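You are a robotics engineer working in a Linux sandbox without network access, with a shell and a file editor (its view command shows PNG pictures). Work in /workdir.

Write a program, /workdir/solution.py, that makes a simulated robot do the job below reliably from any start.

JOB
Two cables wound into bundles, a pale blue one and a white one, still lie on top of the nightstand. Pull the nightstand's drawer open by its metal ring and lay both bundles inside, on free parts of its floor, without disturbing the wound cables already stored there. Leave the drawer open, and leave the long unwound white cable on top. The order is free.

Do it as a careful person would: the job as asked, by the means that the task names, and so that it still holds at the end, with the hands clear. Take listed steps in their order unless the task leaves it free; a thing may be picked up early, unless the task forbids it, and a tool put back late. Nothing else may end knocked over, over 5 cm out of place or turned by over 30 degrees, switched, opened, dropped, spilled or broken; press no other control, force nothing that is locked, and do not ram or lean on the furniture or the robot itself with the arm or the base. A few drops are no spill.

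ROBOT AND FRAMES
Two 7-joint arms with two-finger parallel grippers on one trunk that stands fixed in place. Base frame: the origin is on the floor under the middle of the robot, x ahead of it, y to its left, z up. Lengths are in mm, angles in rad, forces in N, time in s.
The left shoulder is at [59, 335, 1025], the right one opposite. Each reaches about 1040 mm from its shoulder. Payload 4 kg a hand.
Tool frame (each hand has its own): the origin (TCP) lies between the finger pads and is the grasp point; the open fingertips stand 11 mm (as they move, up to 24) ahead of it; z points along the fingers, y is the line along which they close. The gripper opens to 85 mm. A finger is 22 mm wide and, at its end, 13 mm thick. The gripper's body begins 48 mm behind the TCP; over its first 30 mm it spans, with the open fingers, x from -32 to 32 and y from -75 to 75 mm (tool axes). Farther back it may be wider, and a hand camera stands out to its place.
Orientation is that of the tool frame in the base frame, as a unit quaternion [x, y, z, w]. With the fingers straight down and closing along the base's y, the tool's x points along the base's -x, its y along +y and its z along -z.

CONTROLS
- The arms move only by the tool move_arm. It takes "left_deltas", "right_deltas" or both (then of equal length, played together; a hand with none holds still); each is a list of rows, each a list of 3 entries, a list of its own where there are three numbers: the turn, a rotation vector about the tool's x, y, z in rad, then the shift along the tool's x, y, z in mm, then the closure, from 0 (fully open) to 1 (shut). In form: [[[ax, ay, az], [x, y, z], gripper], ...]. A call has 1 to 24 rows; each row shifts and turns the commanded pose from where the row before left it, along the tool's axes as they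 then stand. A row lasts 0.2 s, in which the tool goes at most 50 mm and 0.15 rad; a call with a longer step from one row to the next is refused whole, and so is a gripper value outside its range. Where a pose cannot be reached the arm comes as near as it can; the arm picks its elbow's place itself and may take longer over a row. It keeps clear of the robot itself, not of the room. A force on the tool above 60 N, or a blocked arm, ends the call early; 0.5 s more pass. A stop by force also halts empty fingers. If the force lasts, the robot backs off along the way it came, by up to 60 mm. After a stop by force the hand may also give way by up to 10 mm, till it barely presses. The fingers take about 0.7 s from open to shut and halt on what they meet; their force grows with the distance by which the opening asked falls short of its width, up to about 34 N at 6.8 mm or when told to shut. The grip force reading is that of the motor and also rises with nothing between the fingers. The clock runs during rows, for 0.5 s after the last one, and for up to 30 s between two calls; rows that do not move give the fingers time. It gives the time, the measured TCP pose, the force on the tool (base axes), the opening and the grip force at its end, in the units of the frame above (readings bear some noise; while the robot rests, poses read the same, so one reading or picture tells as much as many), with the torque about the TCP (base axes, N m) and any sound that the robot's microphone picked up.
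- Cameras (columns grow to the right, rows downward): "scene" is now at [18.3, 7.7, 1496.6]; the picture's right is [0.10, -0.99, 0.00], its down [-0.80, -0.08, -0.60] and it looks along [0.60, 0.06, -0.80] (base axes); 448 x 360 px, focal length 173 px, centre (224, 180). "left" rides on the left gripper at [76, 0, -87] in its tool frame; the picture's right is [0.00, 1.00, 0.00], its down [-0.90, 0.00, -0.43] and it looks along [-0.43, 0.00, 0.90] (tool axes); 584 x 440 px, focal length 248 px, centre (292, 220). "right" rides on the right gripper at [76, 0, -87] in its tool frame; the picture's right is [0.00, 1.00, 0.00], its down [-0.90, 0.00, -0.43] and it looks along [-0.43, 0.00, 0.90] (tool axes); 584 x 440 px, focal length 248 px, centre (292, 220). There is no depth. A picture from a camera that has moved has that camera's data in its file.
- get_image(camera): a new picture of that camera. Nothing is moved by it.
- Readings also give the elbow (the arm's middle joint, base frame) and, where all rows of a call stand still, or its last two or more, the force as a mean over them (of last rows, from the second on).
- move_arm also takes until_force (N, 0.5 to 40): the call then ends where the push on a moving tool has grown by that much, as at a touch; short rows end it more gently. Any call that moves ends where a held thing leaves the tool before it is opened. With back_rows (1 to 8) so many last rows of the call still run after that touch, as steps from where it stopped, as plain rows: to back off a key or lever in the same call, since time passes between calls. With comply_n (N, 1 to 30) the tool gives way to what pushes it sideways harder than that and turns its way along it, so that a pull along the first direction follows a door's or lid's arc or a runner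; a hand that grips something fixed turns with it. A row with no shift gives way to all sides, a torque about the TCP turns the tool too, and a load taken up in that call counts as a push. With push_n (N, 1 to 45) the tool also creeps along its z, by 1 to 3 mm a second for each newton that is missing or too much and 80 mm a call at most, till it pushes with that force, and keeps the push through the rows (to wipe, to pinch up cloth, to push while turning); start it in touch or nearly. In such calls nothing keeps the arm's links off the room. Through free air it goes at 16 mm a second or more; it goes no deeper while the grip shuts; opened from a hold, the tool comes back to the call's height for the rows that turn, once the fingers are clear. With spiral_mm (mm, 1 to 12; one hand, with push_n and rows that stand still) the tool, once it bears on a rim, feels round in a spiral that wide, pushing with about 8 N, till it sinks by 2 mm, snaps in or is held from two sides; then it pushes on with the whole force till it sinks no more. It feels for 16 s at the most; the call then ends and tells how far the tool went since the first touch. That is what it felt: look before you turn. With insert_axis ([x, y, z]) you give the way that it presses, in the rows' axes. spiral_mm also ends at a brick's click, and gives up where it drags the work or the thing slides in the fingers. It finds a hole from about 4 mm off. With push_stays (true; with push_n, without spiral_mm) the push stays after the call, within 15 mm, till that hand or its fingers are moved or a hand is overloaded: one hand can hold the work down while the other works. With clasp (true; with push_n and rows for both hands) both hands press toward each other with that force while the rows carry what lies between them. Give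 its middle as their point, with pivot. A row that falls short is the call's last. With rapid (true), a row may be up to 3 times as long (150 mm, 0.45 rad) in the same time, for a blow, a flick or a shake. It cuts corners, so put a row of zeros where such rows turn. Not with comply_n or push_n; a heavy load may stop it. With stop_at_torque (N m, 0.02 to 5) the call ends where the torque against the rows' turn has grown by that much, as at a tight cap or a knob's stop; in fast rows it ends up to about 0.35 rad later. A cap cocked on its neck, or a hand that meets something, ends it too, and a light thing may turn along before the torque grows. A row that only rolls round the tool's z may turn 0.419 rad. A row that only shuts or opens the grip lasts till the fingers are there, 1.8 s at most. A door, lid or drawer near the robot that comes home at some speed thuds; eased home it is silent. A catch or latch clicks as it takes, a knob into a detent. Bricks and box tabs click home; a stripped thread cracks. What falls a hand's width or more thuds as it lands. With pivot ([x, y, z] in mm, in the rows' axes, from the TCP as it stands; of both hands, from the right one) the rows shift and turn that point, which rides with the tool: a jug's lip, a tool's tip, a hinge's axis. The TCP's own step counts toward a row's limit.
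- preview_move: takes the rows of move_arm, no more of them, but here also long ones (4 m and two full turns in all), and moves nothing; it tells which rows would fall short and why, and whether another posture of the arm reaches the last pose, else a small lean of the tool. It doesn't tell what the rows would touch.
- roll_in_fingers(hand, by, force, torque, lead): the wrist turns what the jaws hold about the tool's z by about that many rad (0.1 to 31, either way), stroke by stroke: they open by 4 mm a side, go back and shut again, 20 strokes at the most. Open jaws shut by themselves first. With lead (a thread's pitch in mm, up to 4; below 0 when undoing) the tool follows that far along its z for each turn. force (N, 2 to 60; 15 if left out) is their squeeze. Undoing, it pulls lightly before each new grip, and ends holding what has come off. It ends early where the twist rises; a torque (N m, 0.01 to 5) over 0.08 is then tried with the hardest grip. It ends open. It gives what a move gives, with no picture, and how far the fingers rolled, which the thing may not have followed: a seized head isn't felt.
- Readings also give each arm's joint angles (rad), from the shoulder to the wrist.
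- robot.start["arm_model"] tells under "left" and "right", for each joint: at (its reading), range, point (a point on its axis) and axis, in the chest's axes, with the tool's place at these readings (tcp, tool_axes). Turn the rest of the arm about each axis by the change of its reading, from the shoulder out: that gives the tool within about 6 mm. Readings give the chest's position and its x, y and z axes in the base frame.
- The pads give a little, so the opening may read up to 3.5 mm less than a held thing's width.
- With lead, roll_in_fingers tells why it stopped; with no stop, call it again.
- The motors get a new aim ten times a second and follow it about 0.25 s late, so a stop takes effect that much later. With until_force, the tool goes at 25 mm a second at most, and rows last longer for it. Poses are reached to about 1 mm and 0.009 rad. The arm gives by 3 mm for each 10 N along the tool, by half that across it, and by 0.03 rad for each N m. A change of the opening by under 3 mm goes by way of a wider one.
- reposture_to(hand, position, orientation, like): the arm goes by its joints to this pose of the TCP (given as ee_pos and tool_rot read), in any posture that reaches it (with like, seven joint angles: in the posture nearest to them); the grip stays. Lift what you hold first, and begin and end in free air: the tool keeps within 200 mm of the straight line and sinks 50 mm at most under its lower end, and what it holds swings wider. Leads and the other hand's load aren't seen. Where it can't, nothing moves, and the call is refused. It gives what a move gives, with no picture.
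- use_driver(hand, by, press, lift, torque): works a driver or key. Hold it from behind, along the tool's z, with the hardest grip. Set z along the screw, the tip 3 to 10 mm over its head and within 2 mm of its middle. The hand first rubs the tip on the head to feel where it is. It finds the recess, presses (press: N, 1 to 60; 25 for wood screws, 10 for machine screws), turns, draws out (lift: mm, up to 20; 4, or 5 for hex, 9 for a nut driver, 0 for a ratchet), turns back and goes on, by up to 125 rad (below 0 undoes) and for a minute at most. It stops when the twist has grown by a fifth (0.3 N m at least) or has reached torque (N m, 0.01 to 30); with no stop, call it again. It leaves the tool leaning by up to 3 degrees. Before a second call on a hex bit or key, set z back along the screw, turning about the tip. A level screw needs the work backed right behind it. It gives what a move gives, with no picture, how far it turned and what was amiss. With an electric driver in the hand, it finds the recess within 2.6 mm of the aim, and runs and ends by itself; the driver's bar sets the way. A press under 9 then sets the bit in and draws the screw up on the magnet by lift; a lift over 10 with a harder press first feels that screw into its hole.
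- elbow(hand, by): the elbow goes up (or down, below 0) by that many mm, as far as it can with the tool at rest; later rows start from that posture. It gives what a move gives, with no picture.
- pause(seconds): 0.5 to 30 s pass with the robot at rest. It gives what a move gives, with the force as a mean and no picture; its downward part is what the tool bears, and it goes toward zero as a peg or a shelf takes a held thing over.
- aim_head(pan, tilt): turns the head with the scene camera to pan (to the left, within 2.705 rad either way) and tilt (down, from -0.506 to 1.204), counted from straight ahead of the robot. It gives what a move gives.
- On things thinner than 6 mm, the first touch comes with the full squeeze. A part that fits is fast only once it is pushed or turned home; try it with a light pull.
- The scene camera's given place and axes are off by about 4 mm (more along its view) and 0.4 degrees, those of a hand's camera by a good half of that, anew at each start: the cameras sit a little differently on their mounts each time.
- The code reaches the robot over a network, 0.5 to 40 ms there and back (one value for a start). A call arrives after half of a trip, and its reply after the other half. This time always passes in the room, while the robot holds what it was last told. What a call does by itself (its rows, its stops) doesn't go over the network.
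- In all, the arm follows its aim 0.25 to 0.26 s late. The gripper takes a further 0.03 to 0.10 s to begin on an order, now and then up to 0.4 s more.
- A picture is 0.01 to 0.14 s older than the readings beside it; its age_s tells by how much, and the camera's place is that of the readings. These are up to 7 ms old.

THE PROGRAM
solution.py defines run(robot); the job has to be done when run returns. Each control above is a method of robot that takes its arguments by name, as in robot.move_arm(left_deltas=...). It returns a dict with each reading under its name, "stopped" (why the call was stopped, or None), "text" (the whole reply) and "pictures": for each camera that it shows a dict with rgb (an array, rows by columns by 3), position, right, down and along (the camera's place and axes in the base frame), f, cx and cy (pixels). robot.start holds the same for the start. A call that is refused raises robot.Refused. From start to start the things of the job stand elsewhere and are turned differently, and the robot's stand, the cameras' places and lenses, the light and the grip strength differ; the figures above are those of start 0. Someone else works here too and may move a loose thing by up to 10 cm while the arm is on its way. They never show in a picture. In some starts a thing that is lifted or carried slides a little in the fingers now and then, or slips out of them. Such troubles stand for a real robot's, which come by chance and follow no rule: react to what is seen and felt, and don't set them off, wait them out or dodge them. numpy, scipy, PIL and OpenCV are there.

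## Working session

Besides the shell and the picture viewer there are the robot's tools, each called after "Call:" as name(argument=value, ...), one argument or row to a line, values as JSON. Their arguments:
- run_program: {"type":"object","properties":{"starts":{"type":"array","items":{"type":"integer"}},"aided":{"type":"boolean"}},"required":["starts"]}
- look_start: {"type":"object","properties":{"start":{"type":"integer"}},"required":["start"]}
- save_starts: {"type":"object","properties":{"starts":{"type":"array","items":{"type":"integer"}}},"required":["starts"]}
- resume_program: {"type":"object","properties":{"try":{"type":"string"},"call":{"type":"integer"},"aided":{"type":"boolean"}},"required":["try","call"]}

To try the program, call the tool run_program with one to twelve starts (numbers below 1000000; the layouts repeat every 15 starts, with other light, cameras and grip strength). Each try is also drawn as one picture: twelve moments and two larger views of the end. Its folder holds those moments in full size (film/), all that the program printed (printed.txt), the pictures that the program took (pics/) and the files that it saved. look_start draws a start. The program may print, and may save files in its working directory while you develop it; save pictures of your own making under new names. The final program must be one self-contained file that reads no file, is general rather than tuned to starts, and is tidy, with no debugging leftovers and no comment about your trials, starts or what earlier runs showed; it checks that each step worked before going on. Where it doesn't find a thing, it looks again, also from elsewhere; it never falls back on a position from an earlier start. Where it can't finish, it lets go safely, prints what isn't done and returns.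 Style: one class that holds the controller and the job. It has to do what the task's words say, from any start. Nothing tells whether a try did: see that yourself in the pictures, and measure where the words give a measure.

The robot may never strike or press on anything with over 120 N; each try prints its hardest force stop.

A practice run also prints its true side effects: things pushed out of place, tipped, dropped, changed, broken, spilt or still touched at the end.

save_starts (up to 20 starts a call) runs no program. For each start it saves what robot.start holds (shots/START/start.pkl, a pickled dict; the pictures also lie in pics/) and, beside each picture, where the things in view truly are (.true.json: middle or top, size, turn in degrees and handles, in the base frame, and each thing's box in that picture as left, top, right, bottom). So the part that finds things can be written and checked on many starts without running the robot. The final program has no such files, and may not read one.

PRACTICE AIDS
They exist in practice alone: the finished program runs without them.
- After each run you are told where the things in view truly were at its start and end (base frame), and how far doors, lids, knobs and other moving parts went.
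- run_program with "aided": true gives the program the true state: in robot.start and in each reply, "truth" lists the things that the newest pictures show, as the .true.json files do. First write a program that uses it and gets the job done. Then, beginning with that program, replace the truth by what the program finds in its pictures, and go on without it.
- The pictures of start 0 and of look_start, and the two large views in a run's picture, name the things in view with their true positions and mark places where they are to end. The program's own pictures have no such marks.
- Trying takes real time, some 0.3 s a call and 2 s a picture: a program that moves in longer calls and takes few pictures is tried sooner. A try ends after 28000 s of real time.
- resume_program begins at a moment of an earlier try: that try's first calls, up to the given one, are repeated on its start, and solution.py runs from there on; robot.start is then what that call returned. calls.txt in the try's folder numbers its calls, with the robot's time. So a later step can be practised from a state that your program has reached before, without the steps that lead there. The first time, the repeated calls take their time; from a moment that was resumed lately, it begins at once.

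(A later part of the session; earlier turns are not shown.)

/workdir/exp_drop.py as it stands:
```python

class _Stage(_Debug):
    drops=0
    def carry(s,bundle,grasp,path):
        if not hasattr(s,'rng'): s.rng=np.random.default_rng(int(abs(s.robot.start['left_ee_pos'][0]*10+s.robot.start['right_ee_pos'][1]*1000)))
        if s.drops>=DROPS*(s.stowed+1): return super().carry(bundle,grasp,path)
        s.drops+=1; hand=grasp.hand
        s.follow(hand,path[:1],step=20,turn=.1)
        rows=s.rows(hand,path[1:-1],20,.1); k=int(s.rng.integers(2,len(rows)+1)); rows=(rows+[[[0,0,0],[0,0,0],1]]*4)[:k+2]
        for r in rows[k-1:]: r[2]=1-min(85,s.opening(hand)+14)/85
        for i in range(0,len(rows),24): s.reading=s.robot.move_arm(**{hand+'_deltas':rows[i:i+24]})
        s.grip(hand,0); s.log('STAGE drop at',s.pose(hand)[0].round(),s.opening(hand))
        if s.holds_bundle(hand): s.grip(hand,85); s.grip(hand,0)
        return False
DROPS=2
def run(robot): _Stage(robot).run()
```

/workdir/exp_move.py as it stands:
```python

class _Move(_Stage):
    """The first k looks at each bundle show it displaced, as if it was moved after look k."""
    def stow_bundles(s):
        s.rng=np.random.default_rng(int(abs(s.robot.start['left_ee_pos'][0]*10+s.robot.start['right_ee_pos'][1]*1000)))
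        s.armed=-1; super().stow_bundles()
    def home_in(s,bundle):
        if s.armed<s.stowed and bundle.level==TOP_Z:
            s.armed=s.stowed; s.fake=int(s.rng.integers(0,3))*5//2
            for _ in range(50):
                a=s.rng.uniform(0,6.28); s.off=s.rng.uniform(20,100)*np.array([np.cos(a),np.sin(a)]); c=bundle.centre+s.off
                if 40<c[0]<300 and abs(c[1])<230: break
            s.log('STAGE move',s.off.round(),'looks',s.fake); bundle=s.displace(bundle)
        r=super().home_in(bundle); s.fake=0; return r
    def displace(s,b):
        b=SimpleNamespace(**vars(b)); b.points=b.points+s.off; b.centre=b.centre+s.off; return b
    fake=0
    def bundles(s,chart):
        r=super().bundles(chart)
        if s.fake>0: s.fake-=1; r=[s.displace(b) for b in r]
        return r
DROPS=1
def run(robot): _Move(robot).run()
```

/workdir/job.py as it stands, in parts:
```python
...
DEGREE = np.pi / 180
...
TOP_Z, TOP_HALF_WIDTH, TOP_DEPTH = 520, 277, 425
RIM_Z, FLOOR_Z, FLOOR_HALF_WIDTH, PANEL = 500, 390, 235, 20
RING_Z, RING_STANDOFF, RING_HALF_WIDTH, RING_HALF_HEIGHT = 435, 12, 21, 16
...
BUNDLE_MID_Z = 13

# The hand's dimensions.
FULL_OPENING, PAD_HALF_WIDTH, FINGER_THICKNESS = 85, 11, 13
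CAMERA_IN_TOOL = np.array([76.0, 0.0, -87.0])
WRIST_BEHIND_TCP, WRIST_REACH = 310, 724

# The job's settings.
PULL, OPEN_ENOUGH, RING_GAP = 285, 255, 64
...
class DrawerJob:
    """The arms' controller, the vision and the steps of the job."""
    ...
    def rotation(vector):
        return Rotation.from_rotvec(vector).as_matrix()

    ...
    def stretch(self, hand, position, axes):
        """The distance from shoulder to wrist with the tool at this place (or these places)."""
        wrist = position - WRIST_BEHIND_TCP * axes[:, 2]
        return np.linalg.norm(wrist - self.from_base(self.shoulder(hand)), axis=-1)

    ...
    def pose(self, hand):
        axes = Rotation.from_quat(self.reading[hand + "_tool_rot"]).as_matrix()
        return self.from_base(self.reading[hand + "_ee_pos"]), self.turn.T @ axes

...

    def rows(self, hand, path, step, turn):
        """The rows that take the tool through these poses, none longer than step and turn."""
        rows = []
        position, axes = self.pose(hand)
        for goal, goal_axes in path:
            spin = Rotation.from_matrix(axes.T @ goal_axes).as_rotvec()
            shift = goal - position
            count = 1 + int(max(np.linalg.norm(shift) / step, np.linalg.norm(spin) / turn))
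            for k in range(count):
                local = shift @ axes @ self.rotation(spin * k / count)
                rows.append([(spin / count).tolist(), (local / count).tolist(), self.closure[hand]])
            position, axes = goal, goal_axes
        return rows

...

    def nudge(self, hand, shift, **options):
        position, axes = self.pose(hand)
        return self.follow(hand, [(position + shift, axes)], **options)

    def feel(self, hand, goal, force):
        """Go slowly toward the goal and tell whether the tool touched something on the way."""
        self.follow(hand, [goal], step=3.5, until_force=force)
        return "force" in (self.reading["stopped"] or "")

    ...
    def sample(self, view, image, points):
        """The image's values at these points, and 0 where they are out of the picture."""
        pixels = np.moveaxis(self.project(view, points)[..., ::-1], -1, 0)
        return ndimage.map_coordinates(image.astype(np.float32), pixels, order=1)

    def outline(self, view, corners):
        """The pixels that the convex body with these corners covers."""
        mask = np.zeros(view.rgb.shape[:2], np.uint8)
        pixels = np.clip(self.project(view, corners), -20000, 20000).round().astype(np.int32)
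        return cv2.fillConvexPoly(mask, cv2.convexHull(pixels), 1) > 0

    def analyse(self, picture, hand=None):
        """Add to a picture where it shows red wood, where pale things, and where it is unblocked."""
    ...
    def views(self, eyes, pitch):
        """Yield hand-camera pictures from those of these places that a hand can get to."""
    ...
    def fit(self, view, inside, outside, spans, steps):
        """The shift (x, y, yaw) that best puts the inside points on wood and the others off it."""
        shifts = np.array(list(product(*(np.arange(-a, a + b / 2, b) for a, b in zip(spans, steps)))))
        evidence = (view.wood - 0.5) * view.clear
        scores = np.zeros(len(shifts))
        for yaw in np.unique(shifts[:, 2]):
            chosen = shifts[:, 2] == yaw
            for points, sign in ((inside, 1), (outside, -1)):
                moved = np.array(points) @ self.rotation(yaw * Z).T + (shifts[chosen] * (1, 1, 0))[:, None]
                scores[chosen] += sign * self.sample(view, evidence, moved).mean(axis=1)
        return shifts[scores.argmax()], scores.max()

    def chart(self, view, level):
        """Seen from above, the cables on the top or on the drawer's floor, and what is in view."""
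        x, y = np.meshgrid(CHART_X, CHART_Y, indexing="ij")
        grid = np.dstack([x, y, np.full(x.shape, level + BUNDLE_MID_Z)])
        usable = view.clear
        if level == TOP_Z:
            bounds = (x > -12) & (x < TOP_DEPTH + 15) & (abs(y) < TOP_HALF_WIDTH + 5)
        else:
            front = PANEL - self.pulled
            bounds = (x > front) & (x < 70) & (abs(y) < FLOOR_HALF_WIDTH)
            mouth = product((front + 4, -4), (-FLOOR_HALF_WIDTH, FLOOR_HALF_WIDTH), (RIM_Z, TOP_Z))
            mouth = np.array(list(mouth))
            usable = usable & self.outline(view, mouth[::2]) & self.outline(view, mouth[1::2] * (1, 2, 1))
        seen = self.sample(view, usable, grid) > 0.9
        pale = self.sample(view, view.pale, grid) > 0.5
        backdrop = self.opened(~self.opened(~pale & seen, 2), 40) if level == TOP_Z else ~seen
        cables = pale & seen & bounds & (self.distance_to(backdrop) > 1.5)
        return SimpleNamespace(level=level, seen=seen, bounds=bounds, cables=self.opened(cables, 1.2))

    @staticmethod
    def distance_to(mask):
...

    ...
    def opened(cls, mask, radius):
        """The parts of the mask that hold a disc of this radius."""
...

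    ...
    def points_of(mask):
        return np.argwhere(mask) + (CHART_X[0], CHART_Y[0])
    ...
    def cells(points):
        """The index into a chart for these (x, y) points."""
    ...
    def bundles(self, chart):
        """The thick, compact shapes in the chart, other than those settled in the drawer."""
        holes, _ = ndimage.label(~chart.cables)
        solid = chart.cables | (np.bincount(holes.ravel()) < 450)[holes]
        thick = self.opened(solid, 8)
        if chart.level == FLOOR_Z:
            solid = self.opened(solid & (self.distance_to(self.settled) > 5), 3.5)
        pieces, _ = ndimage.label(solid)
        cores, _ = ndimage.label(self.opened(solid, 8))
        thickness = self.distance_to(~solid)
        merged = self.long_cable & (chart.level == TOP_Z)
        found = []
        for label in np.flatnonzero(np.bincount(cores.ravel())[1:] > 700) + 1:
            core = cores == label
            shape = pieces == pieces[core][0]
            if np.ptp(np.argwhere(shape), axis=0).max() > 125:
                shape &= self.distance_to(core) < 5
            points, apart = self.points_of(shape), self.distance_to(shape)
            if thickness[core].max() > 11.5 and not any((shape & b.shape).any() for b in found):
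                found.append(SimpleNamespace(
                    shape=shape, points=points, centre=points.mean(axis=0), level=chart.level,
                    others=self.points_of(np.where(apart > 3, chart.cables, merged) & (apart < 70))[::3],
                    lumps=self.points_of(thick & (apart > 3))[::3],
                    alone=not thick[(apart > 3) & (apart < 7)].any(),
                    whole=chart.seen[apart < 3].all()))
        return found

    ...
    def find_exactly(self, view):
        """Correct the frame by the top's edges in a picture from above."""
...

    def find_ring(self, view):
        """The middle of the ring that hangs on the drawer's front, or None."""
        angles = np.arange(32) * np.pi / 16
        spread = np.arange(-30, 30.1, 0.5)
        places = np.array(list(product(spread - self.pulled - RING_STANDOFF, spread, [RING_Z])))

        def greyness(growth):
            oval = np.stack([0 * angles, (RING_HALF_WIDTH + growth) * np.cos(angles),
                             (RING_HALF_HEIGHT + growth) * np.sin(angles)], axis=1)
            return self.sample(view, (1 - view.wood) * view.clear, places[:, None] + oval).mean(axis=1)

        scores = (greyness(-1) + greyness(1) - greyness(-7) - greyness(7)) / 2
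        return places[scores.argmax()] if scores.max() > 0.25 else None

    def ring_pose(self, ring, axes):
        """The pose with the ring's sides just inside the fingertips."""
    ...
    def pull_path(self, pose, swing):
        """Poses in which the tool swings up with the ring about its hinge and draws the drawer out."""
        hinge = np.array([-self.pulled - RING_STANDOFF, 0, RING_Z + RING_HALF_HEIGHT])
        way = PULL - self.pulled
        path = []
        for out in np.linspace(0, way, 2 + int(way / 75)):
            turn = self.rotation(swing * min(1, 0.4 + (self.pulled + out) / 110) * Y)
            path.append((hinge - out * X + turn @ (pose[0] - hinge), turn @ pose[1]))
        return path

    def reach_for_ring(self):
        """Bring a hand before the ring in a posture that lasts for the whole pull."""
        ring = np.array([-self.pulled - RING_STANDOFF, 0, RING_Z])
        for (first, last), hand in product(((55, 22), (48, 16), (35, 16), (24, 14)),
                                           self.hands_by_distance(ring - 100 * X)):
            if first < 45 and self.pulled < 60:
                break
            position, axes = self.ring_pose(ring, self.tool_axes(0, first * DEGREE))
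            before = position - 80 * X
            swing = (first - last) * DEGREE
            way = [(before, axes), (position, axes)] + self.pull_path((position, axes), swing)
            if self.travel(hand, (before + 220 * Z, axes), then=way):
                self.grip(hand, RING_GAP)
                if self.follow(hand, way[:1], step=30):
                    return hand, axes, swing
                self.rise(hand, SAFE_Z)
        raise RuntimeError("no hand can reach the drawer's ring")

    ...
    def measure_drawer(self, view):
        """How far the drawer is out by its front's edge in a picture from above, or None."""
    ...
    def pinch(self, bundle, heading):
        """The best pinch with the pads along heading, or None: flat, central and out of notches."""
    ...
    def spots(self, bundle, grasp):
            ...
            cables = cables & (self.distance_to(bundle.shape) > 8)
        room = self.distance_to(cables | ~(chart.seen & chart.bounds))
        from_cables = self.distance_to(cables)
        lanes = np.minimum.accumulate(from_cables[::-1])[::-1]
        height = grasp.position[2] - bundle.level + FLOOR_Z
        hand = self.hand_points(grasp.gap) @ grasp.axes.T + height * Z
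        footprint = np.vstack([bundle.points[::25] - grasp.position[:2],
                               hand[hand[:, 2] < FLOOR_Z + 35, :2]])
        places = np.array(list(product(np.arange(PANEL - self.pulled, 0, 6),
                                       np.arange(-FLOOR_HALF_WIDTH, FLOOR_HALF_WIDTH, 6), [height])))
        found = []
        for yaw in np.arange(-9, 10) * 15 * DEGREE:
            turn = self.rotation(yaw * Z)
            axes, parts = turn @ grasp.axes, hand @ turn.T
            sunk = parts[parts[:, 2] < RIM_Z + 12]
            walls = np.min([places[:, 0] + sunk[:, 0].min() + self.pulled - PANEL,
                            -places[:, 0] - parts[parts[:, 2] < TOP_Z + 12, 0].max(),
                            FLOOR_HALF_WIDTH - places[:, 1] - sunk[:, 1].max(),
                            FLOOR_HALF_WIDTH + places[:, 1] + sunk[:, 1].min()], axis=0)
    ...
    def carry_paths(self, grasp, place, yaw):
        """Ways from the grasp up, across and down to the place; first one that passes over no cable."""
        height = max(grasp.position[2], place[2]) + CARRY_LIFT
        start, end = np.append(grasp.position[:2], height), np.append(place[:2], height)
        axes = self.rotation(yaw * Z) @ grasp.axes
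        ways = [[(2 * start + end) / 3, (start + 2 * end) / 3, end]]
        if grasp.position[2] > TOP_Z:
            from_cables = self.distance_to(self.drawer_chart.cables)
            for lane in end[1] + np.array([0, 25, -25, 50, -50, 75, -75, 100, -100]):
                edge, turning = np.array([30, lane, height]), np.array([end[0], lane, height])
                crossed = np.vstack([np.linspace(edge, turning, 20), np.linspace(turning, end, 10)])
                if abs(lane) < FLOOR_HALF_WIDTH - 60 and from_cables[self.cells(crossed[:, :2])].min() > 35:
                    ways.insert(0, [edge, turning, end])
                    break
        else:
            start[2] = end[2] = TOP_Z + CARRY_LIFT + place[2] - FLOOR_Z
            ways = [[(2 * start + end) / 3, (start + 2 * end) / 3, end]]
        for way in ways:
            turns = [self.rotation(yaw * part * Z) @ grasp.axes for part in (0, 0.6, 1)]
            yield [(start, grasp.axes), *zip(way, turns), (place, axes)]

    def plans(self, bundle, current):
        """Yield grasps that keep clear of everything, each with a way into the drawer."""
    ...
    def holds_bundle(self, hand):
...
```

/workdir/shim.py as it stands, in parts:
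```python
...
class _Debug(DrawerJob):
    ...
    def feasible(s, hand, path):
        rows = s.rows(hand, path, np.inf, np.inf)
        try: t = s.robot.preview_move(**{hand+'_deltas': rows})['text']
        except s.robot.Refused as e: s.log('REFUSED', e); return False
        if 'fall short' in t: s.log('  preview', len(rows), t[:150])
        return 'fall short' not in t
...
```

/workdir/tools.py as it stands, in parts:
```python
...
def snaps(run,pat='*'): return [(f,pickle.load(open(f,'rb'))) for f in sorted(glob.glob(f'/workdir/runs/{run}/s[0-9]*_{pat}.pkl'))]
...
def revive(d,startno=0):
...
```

```bash
cd /workdir && cp job.py job_v3.py && python brief.py '025*' | grep -v PULLED | cut -c1-170 | sed 's/head.*cost//' ; awk '/PICK/{c++} c==1' runs/025_start305/log.txt | cut -c1-230 | head -14; python t_end.py '025*'
```

```text
== 025_start300
   72.5 prev0 left [ 67. 105. 539.]  8.5 | g68.3/19.7 68.3 67.8 67.8(T3.1)
   109.0 prev0 right [ 77. -103. 548.]  7.2 | g27.0/20.0 27.0 26.8 26.7(T2.7)
== 025_start301
   72.0 prev0 left [ 47. 197. 537.]  6.5 | g71.2/22.7 71.2 71.2 71.2(T1.8)
   105.8 prev2 right [ 59. -102. 548.]  5.5 | g24.3/22.6 24.3 24.3 24.3
== 025_start302
   74.0 prev0 left [ 60. 233. 543.]  7.8 | g45.9/26.7 45.9 45.9 45.9(T1.8)
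   111.4 prev0 right [ 50. -86. 548.]  10.4 | g24.6/26.1 24.6 23.5 23.5(T10.4) 23.5(T9.9)
== 025_start303
   76.3 prev0 left [ 34. 224. 537.]  6.6 | g68.8/32.7 68.8 68.8 68.8
   114.0 prev0 right [127. -82. 549.]  8.9 | [miss  0.7  0.8 -1.6] g24.3/32.8 24.3 24.3 24.3(T1.1)
== 025_start304
   79.2 prev0 left [ 33. 66. 544.]  6.4 | g46.5/32.9 46.5 46.5 46.5(T1.5)
   114.5 prev0 right [114. -96. 552.]  11.2 | g26.3/32.8 26.3 26.3 26.3
== 025_start305
   74.3 prev0 left [ 40. 125. 539.]  7.1 | g62.5/23.8 62.5 62.5 62.5(T3.4)
   112.7 prev2 right [ 72. -97. 549.]  7.1 | g23.8/24.1 23.8 23.8 23.8 23.8 23.8(T1.4)
   158.7 prev8 right [ 74. -99. 549.]  8.1 | g23.7/24.1 23.9 23.2 23.2(T3.8)
== 025_start306
   73.3 prev0 left [ 56. 202. 537.]  4.9 | g70.0/36.6 70.0 70.0 70.0
   115.3 prev6 right [ 69. -102. 546.]  5.4 | g24.7/36.6 24.7 24.7 24.7
== 025_start307
   75.2 prev0 left [ 22. 65. 539.]  6.7 | g69.4/42.1 69.4 67.9 67.9(T6.1) 67.9(T6.)
   110.8 prev0 right [ 49. -80. 546.]  5.5 | g24.4/41.7 24.4 24.0 24.0(T5.)
== 025_start308
   79.5 prev0 left [ 38. 228. 537.]  8.6 | g74.7/30.2 74.7 74.7 74.7(T2.1)
   114.2 prev0 right [ 88. -52. 546.]  5.7 | g25.2/30.5 25.2 24.0 24.0(T4.3)
== 025_start309
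   79.5 prev0 left [ 54. 114. 538.]  6.8 | g74.0/29.7 74.0 74.0 74.0(T0.7)
   112.8 prev0 right [ 60. -95. 545.]  5.7 | g24.0/29.9 24.0 24.0 24.0(T1.4)
== 025_start310
   80.9 prev0 left [ 40. 149. 536.]  5.8 | g75.1/21.7 75.1 75.1 75.1(T1.7)
   114.5 prev0 right [129. -84. 549.]  10.6 | g25.4/21.5 25.4 25.4 25.4(T1.3)
== 025_start311
   74.6 prev0 left [ 59. 233. 536.]  6.5 | g74.8/43.6 74.8 74.8 74.8(T3.1)
   113.0 prev0 right [150. -46. 548.]  6.7 | g24.1/44.3 24.1 24.1 24.1(T2.5)
[74.3] PICK left [ 40. 125. 539.] head 20 tilt 12 roll 0 gap 85 cost 7.1
[75.1] grip 85 85.1 0.0 
[76.5] follow left [ 33. 123. 573.] err [0.3 2.4 0.9] F [1.5, 0.7, 0.5] op 85.1 q [0.4, 1.5, 0.3, 0.7, -0.2, 0.8, -0.6] elb 1061 True  
[79.2] follow left [ 40. 125. 539.] err [ 0.1 -1.5  0.3] F [-1.0, 0.1, 0.4] op 85.1 q [0.4, 1.6, 0.3, 0.6, -0.2, 0.8, -0.7] elb 1020 True  
[79.2] THERE True
[80.7] grip 0 62.5 23.8 
[82.4] follow left [ 40. 125. 579.] err [-1.9  2.2 -3.7] F [0.9, 0.3, 0.2] op 62.5 q [0.4, 1.5, 0.3, 0.7, -0.2, 0.8, -0.7] elb 1056 True  
[88.1] follow left [-175.  125.  444.] err [1.2 1.7 0.3] F [-0.1, -0.1, -0.1] op 62.5 q [0.5, 1.5, 0.1, 1.5, 0.0, -0.1, -0.3] elb 1058 True  
[91.0] follow left [-175.  125.  407.] err [ 0.1 -3.   3.4] F [-0.3, -0.2, -0.2] op 62.5 q [0.5, 1.6, 0.1, 1.4, 0.0, -0.1, -0.3] elb 1025 False stopped in row 11 (left hand): the force on the tool changed by as much as was asked; 
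[92.0] grip 85 85.3 0.1 
[93.3] follow left [-182.  123.  445.] err [0.8 0.7 0.5] F [-0.2, 0.3, 0.4] op 85.3 q [0.5, 1.5, 0.1, 1.5, 0.0, -0.1, -0.3] elb 1060 True  
[94.8] follow left [-181.  124.  625.] err [ 1.3 -3.1  0.9] F [-0.7, -0.5, 0.5] op 85.3 q [0.5, 1.1, 0.1, 1.8, 0.0, 0.1, -0.3] elb 1230 True  
[97.0] follow left [-214.   -0.  733.] err [-0.7  4.9 -2.5] F [0.1, 0.5, 0.8] op 85.3 q [0.8, 0.9, 0.2, 1.6, -0.1, 0.5, -0.6] elb 1286 True  
[97.0] BUNDLES [(390, [528.0, 122.0], 2623, True, True)]
```

View /workdir/v/a.png

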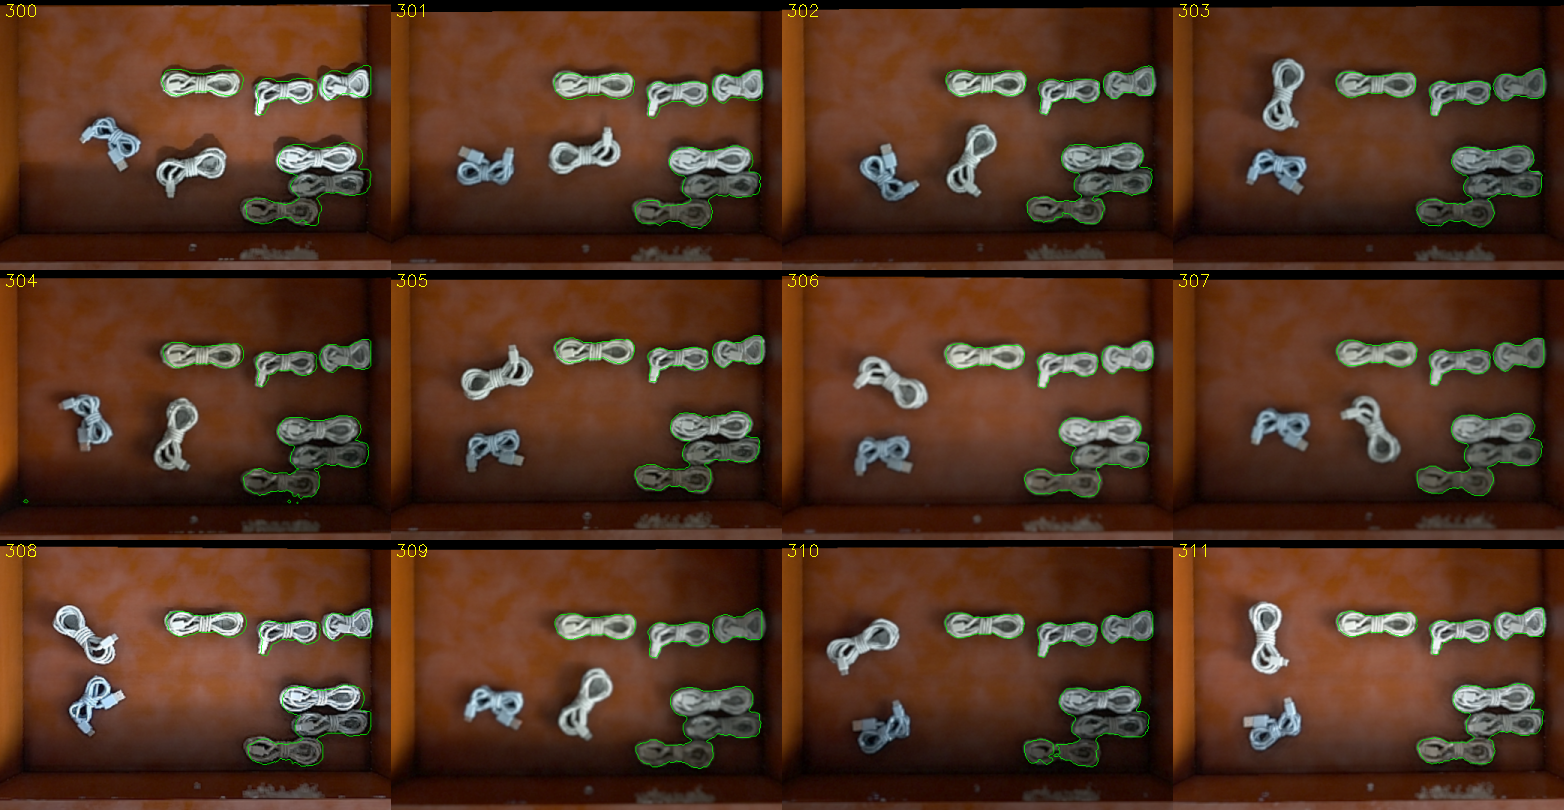

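```bash
cd /workdir && awk '/PICK/{c++} c==2' runs/025_start305/log.txt | cut -c1-260 | sed -n 6,11p;  grep -h "follow" runs/025_start*/log.txt | python -c "
import sys,re,numpy as np
E=[(np.linalg.norm([float(a) for a in re.search(r'err \[(.*?)\]',l)[1].split()]),l[:150]) for l in sys.stdin if 'stopped' not in l]
E.sort(reverse=True); print(len(E)); [print(round(e,1),l) for e,l in E[:5]]"; grep -c . runs/025_start305/calls.txt; awk '$0 ~ /11[89]\.|12[0-9]\./' runs/025_start305/calls.txt | cut -c1-160 | head
```

```text
[119.1] grip 0 23.8 24.1 
[120.3] follow right [ 72. -97. 589.] err [ 0.6 -1.6 -2.2] F [0.8, -0.2, -0.8] op 23.8 q [0.2, 1.5, -0.4, 0.7, 0.4, 0.7, 0.9] elb 1050 True  
[124.5] follow right [-97. 107. 454.] err [127.6 -10.8 117.6] F [0.4, -0.5, -0.5] op 23.8 q [0.6, 1.8, -0.3, 0.0, 0.3, 1.0, 0.8] elb 940 False  ['right hand out of reach, approached as far as the arm can: row 2 (row 2: joint 4 at its end (1 is at the shoulder)
[125.2] follow right [ 31.  96. 589.] err [-1.8 -2.  -1. ] F [-0.1, -0.5, -2.6] op 23.8 q [0.5, 1.7, -0.3, 0.2, 0.3, 0.9, 0.7] elb 981 True  
[127.7] follow right [ 72. -97. 589.] err [-0.4  3.   4.4] F [-0.4, 0.4, -0.1] op 23.8 q [0.2, 1.5, -0.3, 0.7, 0.3, 0.7, 0.9] elb 1057 True  
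[131.2] follow right [ 72. -97. 548.] err [ 1.4 -0.4  1.4] F [0.9, -0.4, 0.6] op 23.8 q [0.2, 1.6, -0.3, 0.6, 0.3, 0.7, 1.0] elb 1012 False stopped in row 14 (right hand): the force on the tool changed by as much as was asked; the commanded pose now lies on th
438
173.9 [124.5] follow right [-97. 107. 454.] err [127.6 -10.8 117.6] F [0.4, -0.5, -0.5] op 23.8 q [0.6, 1.8, -0.3, 0.0, 0.3, 1.0, 0.8] elb 940 False  ['righ
9.9 [39.5] follow right [-100.    4.  449.] err [ 8.3 -1.3  5.2] F [4.6, 0.4, 4.0] op 46.4 q [0.7, 1.6, 0.3, 1.3, -0.6, 0.0, -0.2] elb 1028 True  

9.8 [52.2] follow right [-322.   -1.  475.] err [-7.3  0.8 -6.5] F [-0.6, 0.0, 0.1] op 63.9 q [0.8, 1.5, -0.2, 1.7, -1.0, -0.6, 0.1] elb 1067 True  

8.9 [38.6] follow right [-101.    0.  450.] err [ 5.8 -0.3  6.7] F [5.1, 1.0, 1.2] op 46.5 q [1.0, 1.7, 0.6, 1.2, -1.2, 0.3, 0.1] elb 986 True  

8.8 [55.8] follow left [-323.   -2.  474.] err [-5.5  3.6 -5.9] F [0.3, -0.6, 0.3] op 64.0 q [1.5, 1.6, 0.7, 1.8, -2.3, 0.4, 0.8] elb 1001 True  

114
64 118.0 s get_image
65 119.1 s move_arm
66 120.3 s move_arm
67 123.3 s move_arm
68 124.5 s move_arm
69 125.2 s move_arm
70 127.7 s move_arm
```

```bash
cd /workdir && python - <<'E'
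s=open('job.py').read()
def rep(a,b):
    global s
    assert s.count(a)==1,(a,s.count(a)); s=s.replace(a,b)
a=s.index('    def rows(self'); b=s.index('    def nudge(')
s=s[:a]+'''    def steps(self, hand, path, step=np.inf, turn=np.inf):
        """The poses from the present one through the path, at most step and turn apart."""
        poses = [self.pose(hand)]
        for goal, goal_axes in path:
            position, axes = poses[-1]
            spin = Rotation.from_matrix(axes.T @ goal_axes).as_rotvec()
            shift = goal - position
            count = 1 + int(max(np.linalg.norm(shift) / step, np.linalg.norm(spin) / turn))
            poses += [(position + shift * part, axes @ self.rotation(spin * part))
                      for part in np.arange(1, count + 1) / count]
        return poses

    def deltas(self, hand, poses):
        """The argument of a move whose rows lead from each of these poses to the next."""
        return {hand + "_deltas": [
            [Rotation.from_matrix(axes.T @ goal_axes).as_rotvec().tolist(),
             ((goal - position) @ axes).tolist(), self.closure[hand]]
            for (position, axes), (goal, goal_axes) in zip(poses, poses[1:])]}

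    def feasible(self, hand, path):
        try:
            reply = self.robot.preview_move(**self.deltas(hand, self.steps(hand, path)))
        except self.robot.Refused:
            return False
        return "fall short" not in reply["text"]

    def follow(self, hand, path, step=45, turn=0.14, **options):
        """Move through the poses and tell whether the tool arrived unhindered."""
        self.parked.discard(hand)
        poses = self.steps(hand, path, step, turn)
        for first in range(0, len(poses) - 1, MOST_ROWS):
            leg = poses[first:first + MOST_ROWS + 1]
            self.reading = self.robot.move_arm(**self.deltas(hand, leg), **options)
            if self.reading["stopped"] or np.linalg.norm(self.pose(hand)[0] - leg[-1][0]) > 12:
                return False
        return True

'''+s[b:]
rep("WRIST_BEHIND_TCP, WRIST_REACH = 310, 724\n","WRIST_BEHIND_TCP, WRIST_REACH = 310, 724\nMOST_ROWS = 24\n")
rep("# The hand's dimensions.","# The robot's dimensions and limits.")
rep('''                if abs(lane) < FLOOR_HALF_WIDTH - 60 and from_cables[self.cells(crossed[:, :2])].min() > 35:
''','''                if (abs(lane) < FLOOR_HALF_WIDTH - 60
                        and from_cables[self.cells(crossed[:, :2])].min() > 35
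                        and self.stretch(grasp.hand, edge, grasp.axes) < WRIST_REACH):
''')
open('job.py','w').write(s)
s=open('shim.py').read()
rep('''        rows = s.rows(hand, path, np.inf, np.inf)
''','''        rows = s.deltas(hand, s.steps(hand, path))[hand+'_deltas']
''')
open('shim.py','w').write(s)
s=open('exp_drop.py').read()
rep("s.rows(hand,path[1:-1],20,.1)","s.deltas(hand,s.steps(hand,path[1:-1],20,.1))[hand+'_deltas']")
open('exp_drop.py','w').write(s)
E
python - <<'E'
import sys; sys.path.insert(0,'/workdir')
from tools import *
import job, job_v3
d=[d for f,d in snaps('025_start305','still_there')][1]
j,v=revive(d,5); p,a=j.pose('right')
print('stretch at lane edge',j.stretch('right',np.array([30,107,589.]),a).round(),'at grasp',j.stretch('right',p,a).round())
o=job_v3.DrawerJob(j.robot); o.reading=j.reading; o.origin=j.origin; o.turn=j.turn
path=[(p+[10,40,80],j.rotation([.1,.2,.7])@a),(p+[-100,140,-80],j.rotation([0,-.2,1.4])@a)]
A=o.rows('right',path,20,.1); B=j.deltas('right',j.steps('right',path,20,.1))['right_deltas']
print(len(A),len(B),max(abs(np.array(x[:2])-np.array(y[:2])).max() for x,y in zip(A,B)))
E
awk 'length>100{print FILENAME": "FNR": "length}' job.py | wc -l; awk 'length>104{print FNR": "length}' job.py | tr '\n' ' '
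```

```text
stretch at lane edge 744.0 at grasp 708.0
19 19 7.105427357601002e-14
24
307: 107 323: 106 370: 105 416: 109 557: 105 608: 106 699: 105 741: 107 767: 107 
```

```bash
cd /workdir && awk 'length>100{print FNR": "$0}' job.py
```

```text
269:         """Add to a picture where it shows red wood, where pale things, and where it is unblocked."""
280:                 blocked |= self.outline(view, np.array(list(product(*zip(*box)))) @ axes.T + position)
301:         shifts = np.array(list(product(*(np.arange(-a, a + b / 2, b) for a, b in zip(spans, steps)))))
307:                 moved = np.array(points) @ self.rotation(yaw * Z).T + (shifts[chosen] * (1, 1, 0))[:, None]
323:             usable = usable & self.outline(view, mouth[::2]) & self.outline(view, mouth[1::2] * (1, 2, 1))
328:         return SimpleNamespace(level=level, seen=seen, bounds=bounds, cables=self.opened(cables, 1.2))
370:                     others=self.points_of(np.where(apart > 3, chart.cables, merged) & (apart < 70))[::3],
382:         inside = [*product((30, 150, 270), across, (TOP_Z,)), *product((0,), across, (90, 250, 420))]
397:             return [*product(insets, across, (TOP_Z,)), *product(range(20, 260, 24), sides, (TOP_Z,))]
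416:             for view in self.views([(70, 0, 920), (70, 0, 900), (40, 60, 880), (40, -60, 880)], 15 * DEGREE):
432:             return self.sample(view, (1 - view.wood) * view.clear, places[:, None] + oval).mean(axis=1)
442:         """Poses in which the tool swings up with the ring about its hinge and draws the drawer out."""
489:         self.follow(hand, [self.ring_pose(np.array([-self.pulled - RING_STANDOFF, 0, RING_Z]), axes)])
510:         inside, outside = (list(product(side * np.array([1, 3, 6, 12]) - PULL / 2, across, (RIM_Z,)))
518:         for view in self.views([(middle, 0, 830), (middle + 30, 50, 850), (70, 0, 920)], 8 * DEGREE):
557:         failures = sum(np.linalg.norm(centre - bundle.centre) < 60 and abs(np.sin(tried - heading)) < 0.4
569:             skew, lever = abs(first[:, None] - second).min(), max(abs(first.mean()), abs(second.mean()))
608:                     cost = (pinch.cost + 2 * pitch + 4 * pitch ** 2 + 4 * abs(roll) + max(0, 9 - bite) / 3
612:                         cost += 2 * (hand != current.hand) + 1.5 * np.linalg.norm(axes - current.axes)
631:                                        np.arange(-FLOOR_HALF_WIDTH, FLOOR_HALF_WIDTH, 6), [height])))
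655:         """Ways from the grasp up, across and down to the place; first one that passes over no cable."""
699:                 self.long_cable = chart.cables & (self.distance_to(found[0].shape | found[1].shape) > 12)
741:         points = np.column_stack([bundle.points, np.full(len(bundle.points), bundle.level + BUNDLE_MID_Z)])
767:         if self.feel(hand, goal, 3) and self.holds_bundle(hand) and self.pose(hand)[0][2] > goal[0][2] + 6:
```

```bash
cd /workdir && python - <<'E'
s=open('job.py').read()
def rep(a,b):
    global s
    assert s.count(a)==1,(a,s.count(a)); s=s.replace(a,b)
rep('"""Add to a picture where it shows red wood, where pale things, and where it is unblocked."""',
    '"""Add to a picture where it shows red wood, pale things, and anything but the hand."""')
rep('''                blocked |= self.outline(view, np.array(list(product(*zip(*box)))) @ axes.T + position)
''','''                corners = np.array(list(product(*zip(*box))))
                blocked |= self.outline(view, corners @ axes.T + position)
''')
rep('''        shifts = np.array(list(product(*(np.arange(-a, a + b / 2, b) for a, b in zip(spans, steps)))))
''','''        ranges = [np.arange(-span, span + step / 2, step) for span, step in zip(spans, steps)]
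        shifts = np.array(list(product(*ranges)))
''')
rep('''            chosen = shifts[:, 2] == yaw
''','''            chosen = shifts[:, 2] == yaw
            slides = shifts[chosen] * (1, 1, 0)
''')
rep("+ (shifts[chosen] * (1, 1, 0))[:, None]","+ slides[:, None]")
rep('''            mouth = np.array(list(mouth))
            usable = usable & self.outline(view, mouth[::2]) & self.outline(view, mouth[1::2] * (1, 2, 1))
''','''            at_rim, at_top = np.array(list(mouth)).reshape(4, 2, 3).transpose(1, 0, 2)
            usable = usable & self.outline(view, at_rim) & self.outline(view, at_top * (1, 2, 1))
''')
rep('''        cables = pale & seen & bounds & (self.distance_to(backdrop) > 1.5)
        return SimpleNamespace(level=level, seen=seen, bounds=bounds, cables=self.opened(cables, 1.2))
''','''        cables = self.opened(pale & seen & bounds & (self.distance_to(backdrop) > 1.5), 1.2)
        return SimpleNamespace(level=level, seen=seen, bounds=bounds, cables=cables)
''')
rep('''                found.append(SimpleNamespace(
                    shape=shape,''','''                others = np.where(apart > 3, chart.cables, long_cable) & (apart < 70)
                found.append(SimpleNamespace(
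                    shape=shape,''')
rep("others=self.points_of(np.where(apart > 3, chart.cables, merged) & (apart < 70))[::3],","others=self.points_of(others)[::3],")
rep("        merged = self.long_cable &","        long_cable = self.long_cable &")
rep('''        inside = [*product((30, 150, 270), across, (TOP_Z,)), *product((0,), across, (90, 250, 420))]
''','''        inside = [*product((30, 150, 270), across, (TOP_Z,)),
                  *product((0,), across, (90, 250, 420))]
''')
rep('''            return [*product(insets, across, (TOP_Z,)), *product(range(20, 260, 24), sides, (TOP_Z,))]
''','''            return [*product(insets, across, (TOP_Z,)),
                    *product(range(20, 260, 24), sides, (TOP_Z,))]
''')
rep('''            for view in self.views([(70, 0, 920), (70, 0, 900), (40, 60, 880), (40, -60, 880)], 15 * DEGREE):
''','''            eyes = [(70, 0, 920), (70, 0, 900), (40, 60, 880), (40, -60, 880)]
            for view in self.views(eyes, 15 * DEGREE):
''')
rep('''            return self.sample(view, (1 - view.wood) * view.clear, places[:, None] + oval).mean(axis=1)
''','''            return self.sample(view, metal, places[:, None] + oval).mean(axis=1)
''')
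rep('''spread, [RING_Z])))

''','''spread, [RING_Z])))
        metal = (1 - view.wood) * view.clear

''')
rep('"""Poses in which the tool swings up with the ring about its hinge and draws the drawer out."""',
    '"""Poses in which the tool swings the ring up about its hinge and draws the drawer out."""')
rep('''        self.follow(hand, [self.ring_pose(np.array([-self.pulled - RING_STANDOFF, 0, RING_Z]), axes)])
''','''        self.follow(hand, [self.ring_pose(self.ring_place(), axes)])
''')
rep('''        ring = np.array([-self.pulled - RING_STANDOFF, 0, RING_Z])
''','''        ring = self.ring_place()
''')
rep('''        hinge = np.array([-self.pulled - RING_STANDOFF, 0, RING_Z + RING_HALF_HEIGHT])
''','''        hinge = self.ring_place() + RING_HALF_HEIGHT * Z
''')
rep('''    def find_ring(self, view):
''','''    def ring_place(self):
        """Where the ring's middle is expected: on the drawer's front, half way across."""
        return np.array([-self.pulled - RING_STANDOFF, 0, RING_Z])

    def find_ring(self, view):
''')
rep("places = np.array(list(product(spread - self.pulled - RING_STANDOFF, spread, [RING_Z])))",
    "places = self.ring_place() + list(product(spread, spread, [0]))")
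rep('''        inside, outside = (list(product(side * np.array([1, 3, 6, 12]) - PULL / 2, across, (RIM_Z,)))
''','''        insets = np.array([1, 3, 6, 12])
        inside, outside = (list(product(side * insets - PULL / 2, across, (RIM_Z,)))
''')
rep('''        for view in self.views([(middle, 0, 830), (middle + 30, 50, 850), (70, 0, 920)], 8 * DEGREE):
''','''        eyes = [(middle, 0, 830), (middle + 30, 50, 850), (70, 0, 920)]
        for view in self.views(eyes, 8 * DEGREE):
''')
rep('''        failures = sum(np.linalg.norm(centre - bundle.centre) < 60 and abs(np.sin(tried - heading)) < 0.4
                       for centre, tried in self.failed_pinches)
''','''        failures = sum(abs(np.sin(tried - heading)) < 0.4 for centre, tried in self.failed_pinches
                       if np.linalg.norm(centre - bundle.centre) < 60)
''')
rep('''            skew, lever = abs(first[:, None] - second).min(), max(abs(first.mean()), abs(second.mean()))
''','''            skew = abs(first[:, None] - second).min()
            lever = max(abs(first.mean()), abs(second.mean()))
''')
rep('''                    cost = (pinch.cost + 2 * pitch + 4 * pitch ** 2 + 4 * abs(roll) + max(0, 9 - bite) / 3
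                            + max(0, stretch - WRIST_REACH + 20) / 25
''','''                    cost = (pinch.cost + 2 * pitch + 4 * pitch ** 2 + 4 * abs(roll)
                            + max(0, 9 - bite) / 3 + max(0, stretch - WRIST_REACH + 20) / 25
''')
rep('''                        cost += 2 * (hand != current.hand) + 1.5 * np.linalg.norm(axes - current.axes)
''','''                        cost += 2 * (hand != current.hand)
                        cost += 1.5 * np.linalg.norm(axes - current.axes)
''')
rep('''        places = np.array(list(product(np.arange(PANEL - self.pulled, 0, 6),
                                       np.arange(-FLOOR_HALF_WIDTH, FLOOR_HALF_WIDTH, 6), [height])))
''','''        across = np.arange(-FLOOR_HALF_WIDTH, FLOOR_HALF_WIDTH, 6)
        places = np.array(list(product(np.arange(PANEL - self.pulled, 0, 6), across, [height])))
''')
rep('"""Ways from the grasp up, across and down to the place; first one that passes over no cable."""',
    '"""Ways from the grasp up, across and down to the place; first one over bare floor."""')
rep('''                self.long_cable = chart.cables & (self.distance_to(found[0].shape | found[1].shape) > 12)
''','''                wound = np.any([bundle.shape for bundle in found], axis=0)
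                self.long_cable = chart.cables & (self.distance_to(wound) > 12)
''')
rep('''        points = np.column_stack([bundle.points, np.full(len(bundle.points), bundle.level + BUNDLE_MID_Z)])
''','''        points = np.insert(bundle.points, 2, bundle.level + BUNDLE_MID_Z, axis=1)
''')
rep('''        if self.feel(hand, goal, 3) and self.holds_bundle(hand) and self.pose(hand)[0][2] > goal[0][2] + 6:
''','''        touched = self.feel(hand, goal, 3)
        if touched and self.holds_bundle(hand) and self.pose(hand)[0][2] > goal[0][2] + 6:
''')
open('job.py','w').write(s)
E
awk 'length>100{print FNR": "$0}' job.py; python -m pyflakes job.py 2>&1 | head
python - <<'E'
import sys; sys.path.insert(0,'/workdir')
from tools import *
import job, job_v3
def both(d,n):
    j,v=revive(d,n); o=job_v3.DrawerJob(j.robot); o.reading=j.reading; o.origin=j.origin; o.turn=j.turn; o.pulled=j.pulled
    return j,v,o,o.analyse(d['pic'],d['cam'])
for n in (300,305,311):
    R=f'025_start{n}'; S=lambda w:[d for f,d in snaps(R,w)]
    j,v,o,w=both(S('pinch_ring')[0],n%15); print(np.allclose(j.find_ring(v),o.find_ring(w)),(v.clear==w.clear).all(),end=' ')
    j,v,o,w=both(S('find_nightstand')[0],n%15); print(j.find_exactly(v),o.find_exactly(w),np.allclose(j.origin,o.origin),end=' ')
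    j,v,o,w=both(S('survey_drawer')[0],n%15); cj,co=j.chart(v,390),o.chart(w,390); print(j.measure_drawer(v)==o.measure_drawer(w),(cj.cables==co.cables).all(),(cj.seen==co.seen).all(),end=' ')
    j,v,o,w=both(S('survey_top')[0],n%15); j.drawer_chart=cj; o.drawer_chart=co
    bj,bo=j.bundles(j.chart(v,520))[0],o.bundles(o.chart(w,520))[0]
    j.failed_pinches=o.failed_pinches=[(bj.centre,.3)]
    (g,p),(h,q)=next(j.plans(bj,None)),next(o.plans(bo,None)); print(np.allclose(g.position,h.position),np.allclose(p[-1][0],q[-1][0]),np.insert(bj.points,2,533,axis=1)[0])
E
```

```text
python3.13: No module named pyflakes
True True True True True True True True True True [ 22.  97. 533.]
True True True True True True True True True True [ -3. 140. 533.]
True True True True True True True True True True [ 21. 233. 533.]
```

```bash
cd /workdir && cat job.py shim.py exp_drop.py exp_move.py > solution.py; python -c "import solution"
```

```text
(no output)
```

Call:
run_program(
  starts=[217,218,305],
  aided=true,
)

```text
start 217: the program ran to its end; ended at 247 s after 158 calls; force stops 0; side effects: none; picture: runs/026_start217/film.png
truly, at the start (base frame, mm): nightstand drawer middle [900.0, -50.0, 419.0], slid to 0.0 (shut 0.0, open 300.0); wound cable middle [740.0, 14.0, 529.0], turned -97.0 degrees; wound cable middle [761.0, -126.0, 534.0], turned -124.0 degrees; nightstand drawer ring middle [708.0, -50.0, 435.0], turned to 0.0 degrees (shut 0.0, open 100.0); small plug middle [818.0, -47.0, 523.0], turned 123.0 degrees; handset middle [564.0, -627.0, 606.0], turned -90.0 degrees
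truly, at the end (base frame, mm): nightstand drawer middle [618.0, -50.0, 419.0], slid to 282.0 (shut 0.0, open 300.0); wound cable middle [606.0, 79.0, 399.0], turned -79.0 degrees; nightstand drawer top [598.0, -50.0, 390.0], turned -90.0 degrees; wound cable middle [558.0, -35.0, 404.0], turned 159.0 degrees; handset middle [564.0, -627.0, 606.0], turned -90.0 degrees; star key middle [523.0, -684.0, 585.0], slid to -0.0 (shut 0.0, open 2.0); seven key middle [547.0, -684.0, 585.0], slid to -0.0 (shut 0.0, open 2.0); four key middle [571.0, -684.0, 585.0], slid to -0.0 (shut 0.0, open 2.0); telephone middle [565.0, -675.0, 571.0], turned -90.0 degrees; zero key middle [523.0, -706.0, 585.0], slid to -0.0 (shut 0.0, open 2.0); one key middle [595.0, -684.0, 585.0], slid to -0.0 (shut 0.0, open 2.0); eight key middle [547.0, -706.0, 585.0], slid to -0.0 (shut 0.0, open 2.0); handset cord middle [322.0, -683.0, 559.0]
truly, parts that move: nightstand drawer slides from 0 (shut) to 300 (open) mm: 0 at the start, 0 to 282 on the way, 282 at the end; nightstand drawer ring turns from 0 (shut) to 100 (open) degrees: 0 at the start, 0 to 56.9 on the way, 0.2 at the end; room light switch turns from -4 (shut) to 4 (open) degrees: 4.5 at the start, 4.5 to 4.5 on the way, 4.5 at the end; hall light switch turns from -4 (shut) to 4 (open) degrees: 4.5 at the start, 4.5 to 4.5 on the way, 4.5 at the end; wall bed lamp switch turns from -4 (shut) to 4 (open) degrees: -4.5 at the start, -4.5 to -4.5 on the way, -4.5 at the end; please clean switch turns from -4 (shut) to 4 (open) degrees: -4.5 at the start, -4.5 to -4.5 on the way, -4.5 at the end; window bed lamp switch turns from -4 (shut) to 4 (open) degrees: -4.5 at the start, -4.5 to -4.5 on the way, -4.5 at the end; night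 light switch turns from -4 (shut) to 4 (open) degrees: -4.5 at the start, -4.5 to -4.5 on the way, -4.5 at the end
The drawer is open by 286 mm.
A bundle is laid in the drawer.
A bundle is laid in the drawer.
Done: both bundles lie in the open drawer.

start 218: the program ran to its end; ended at 196 s after 107 calls; force stops 0; side effects: none; picture: runs/026_start218/film.png
truly, at the start (base frame, mm): nightstand drawer middle [850.0, 0.0, 419.0], slid to 0.0 (shut 0.0, open 300.0); wound cable middle [707.0, 234.0, 529.0], turned -37.0 degrees; wound cable middle [767.0, -57.0, 534.0], turned -1.0 degrees; handset middle [514.0, -577.0, 606.0], turned -90.0 degrees; nightstand drawer ring middle [658.0, 0.0, 435.0], turned to 0.0 degrees (shut 0.0, open 100.0); wide plug middle [883.0, -132.0, 524.0], turned -171.0 degrees; telephone line middle [819.0, -479.0, 544.0]; telephone middle [515.0, -625.0, 571.0], turned -90.0 degrees
truly, at the end (base frame, mm): nightstand drawer middle [567.0, 0.0, 419.0], slid to 282.7 (shut 0.0, open 300.0); wound cable middle [487.0, 164.0, 415.0], turned 131.0 degrees; nightstand drawer top [547.0, 0.0, 390.0], turned -90.0 degrees; wound cable middle [505.0, 46.0, 404.0], turned -1.0 degrees; handset middle [514.0, -577.0, 606.0], turned -90.0 degrees; star key middle [473.0, -634.0, 585.0], slid to -0.0 (shut 0.0, open 2.0); seven key middle [497.0, -634.0, 585.0], slid to -0.0 (shut 0.0, open 2.0); four key middle [521.0, -634.0, 585.0], slid to -0.0 (shut 0.0, open 2.0); telephone middle [515.0, -625.0, 571.0], turned -90.0 degrees; one key middle [545.0, -634.0, 585.0], slid to -0.0 (shut 0.0, open 2.0); zero key middle [473.0, -656.0, 585.0], slid to -0.0 (shut 0.0, open 2.0); eight key middle [497.0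, -656.0, 585.0], slid to -0.0 (shut 0.0, open 2.0); five key middle [521.0, -656.0, 585.0], slid to -0.0 (shut 0.0, open 2.0); two key middle [545.0, -656.0, 585.0], slid to -0.0 (shut 0.0, open 2.0); hash key middle [473.0, -678.0, 585.0], slid to -0.0 (shut 0.0, open 2.0); nine key middle [497.0, -678.0, 585.0], slid to -0.0 (shut 0.0, open 2.0)
truly, parts that move: nightstand drawer slides from 0 (shut) to 300 (open) mm: 0 at the start, 0 to 282.7 on the way, 282.7 at the end; nightstand drawer ring turns from 0 (shut) to 100 (open) degrees: 0 at the start, 0 to 59 on the way, 0.3 at the end; room light switch turns from -4 (shut) to 4 (open) degrees: 4.5 at the start, 4.5 to 4.5 on the way, 4.5 at the end; wall bed lamp switch turns from -4 (shut) to 4 (open) degrees: -4.5 at the start, -4.5 to -4.5 on the way, -4.5 at the end; window bed lamp switch turns from -4 (shut) to 4 (open) degrees: -4.5 at the start, -4.5 to -4.5 on the way, -4.5 at the end; hall light switch turns from -4 (shut) to 4 (open) degrees: 4.5 at the start, 4.5 to 4.5 on the way, 4.5 at the end; night light switch turns from -4 (shut) to 4 (open) degrees: -4.5 at the start, -4.5 to -4.5 on the way, -4.5 at the end; please clean switch turns from -4 (shut) to 4 (open) degrees: -4.5 at the start, -4.5 to -4.5 on the way, -4.5 at the end
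The drawer is open by 287 mm.
A bundle is laid in the drawer.
Not done: 1 of 2 bundles were laid in the drawer and 0 can still be seen on the top.

start 305: the program ran to its end; ended at 297 s after 200 calls; force stops 0; side effects: hank was dropped, not set down; picture: runs/026_start305/film.png
truly, at the start (base frame, mm): nightstand drawer middle [900.0, 0.0, 419.0], slid to 0.0 (shut 0.0, open 300.0); wound cable middle [748.0, 122.0, 529.0], turned -63.0 degrees; wound cable middle [803.0, -93.0, 534.0], turned 78.0 degrees; handset middle [564.0, -577.0, 606.0], turned -90.0 degrees; telephone middle [565.0, -625.0, 571.0], turned -90.0 degrees; nightstand drawer ring middle [708.0, 0.0, 435.0], turned to 0.0 degrees (shut 0.0, open 100.0)
truly, at the end (base frame, mm): nightstand drawer middle [618.0, 0.0, 419.0], slid to 281.7 (shut 0.0, open 300.0); wound cable middle [516.0, 125.0, 399.0], turned -75.0 degrees; nightstand drawer top [598.0, 0.0, 390.0], turned -90.0 degrees; wound cable middle [682.0, 136.0, 404.0], turned 100.0 degrees; handset middle [564.0, -577.0, 606.0], turned -90.0 degrees; star key middle [523.0, -634.0, 585.0], slid to -0.0 (shut 0.0, open 2.0); seven key middle [547.0, -634.0, 585.0], slid to -0.0 (shut 0.0, open 2.0); four key middle [571.0, -634.0, 585.0], slid to -0.0 (shut 0.0, open 2.0); zero key middle [523.0, -656.0, 585.0], slid to -0.0 (shut 0.0, open 2.0); telephone middle [565.0, -625.0, 571.0], turned -90.0 degrees; one key middle [595.0, -634.0, 585.0], slid to -0.0 (shut 0.0, open 2.0); eight key middle [547.0, -656.0, 585.0], slid to -0.0 (shut 0.0, open 2.0); handset cord middle [322.0, -633.0, 559.0]; five key middle [571.0, -656.0, 585.0], slid to -0.0 (shut 0.0, open 2.0); hash key middle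 [523.0, -678.0, 585.0], slid to -0.0 (shut 0.0, open 2.0); two key middle [595.0, -656.0, 585.0], slid to -0.0 (shut 0.0, open 2.0)
truly, parts that move: nightstand drawer slides from 0 (shut) to 300 (open) mm: 0 at the start, 0 to 281.8 on the way, 281.7 at the end; nightstand drawer ring turns from 0 (shut) to 100 (open) degrees: 0 at the start, 0 to 59 on the way, 0.3 at the end; room light switch turns from -4 (shut) to 4 (open) degrees: 4.5 at the start, 4.5 to 4.5 on the way, 4.5 at the end; wall bed lamp switch turns from -4 (shut) to 4 (open) degrees: -4.5 at the start, -4.5 to -4.5 on the way, -4.5 at the end; window bed lamp switch turns from -4 (shut) to 4 (open) degrees: -4.5 at the start, -4.5 to -4.5 on the way, -4.5 at the end; hall light switch turns from -4 (shut) to 4 (open) degrees: 4.5 at the start, 4.5 to 4.5 on the way, 4.5 at the end; night light switch turns from -4 (shut) to 4 (open) degrees: -4.5 at the start, -4.5 to -4.5 on the way, -4.5 at the end; please clean switch turns from -4 (shut) to 4 (open) degrees: -4.5 at the start, -4.5 to -4.5 on the way, -4.5 at the end
The drawer is open by 286 mm.
A bundle is laid in the drawer.
Not done: a bundle has fallen into the drawer and could not be laid anew.
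```

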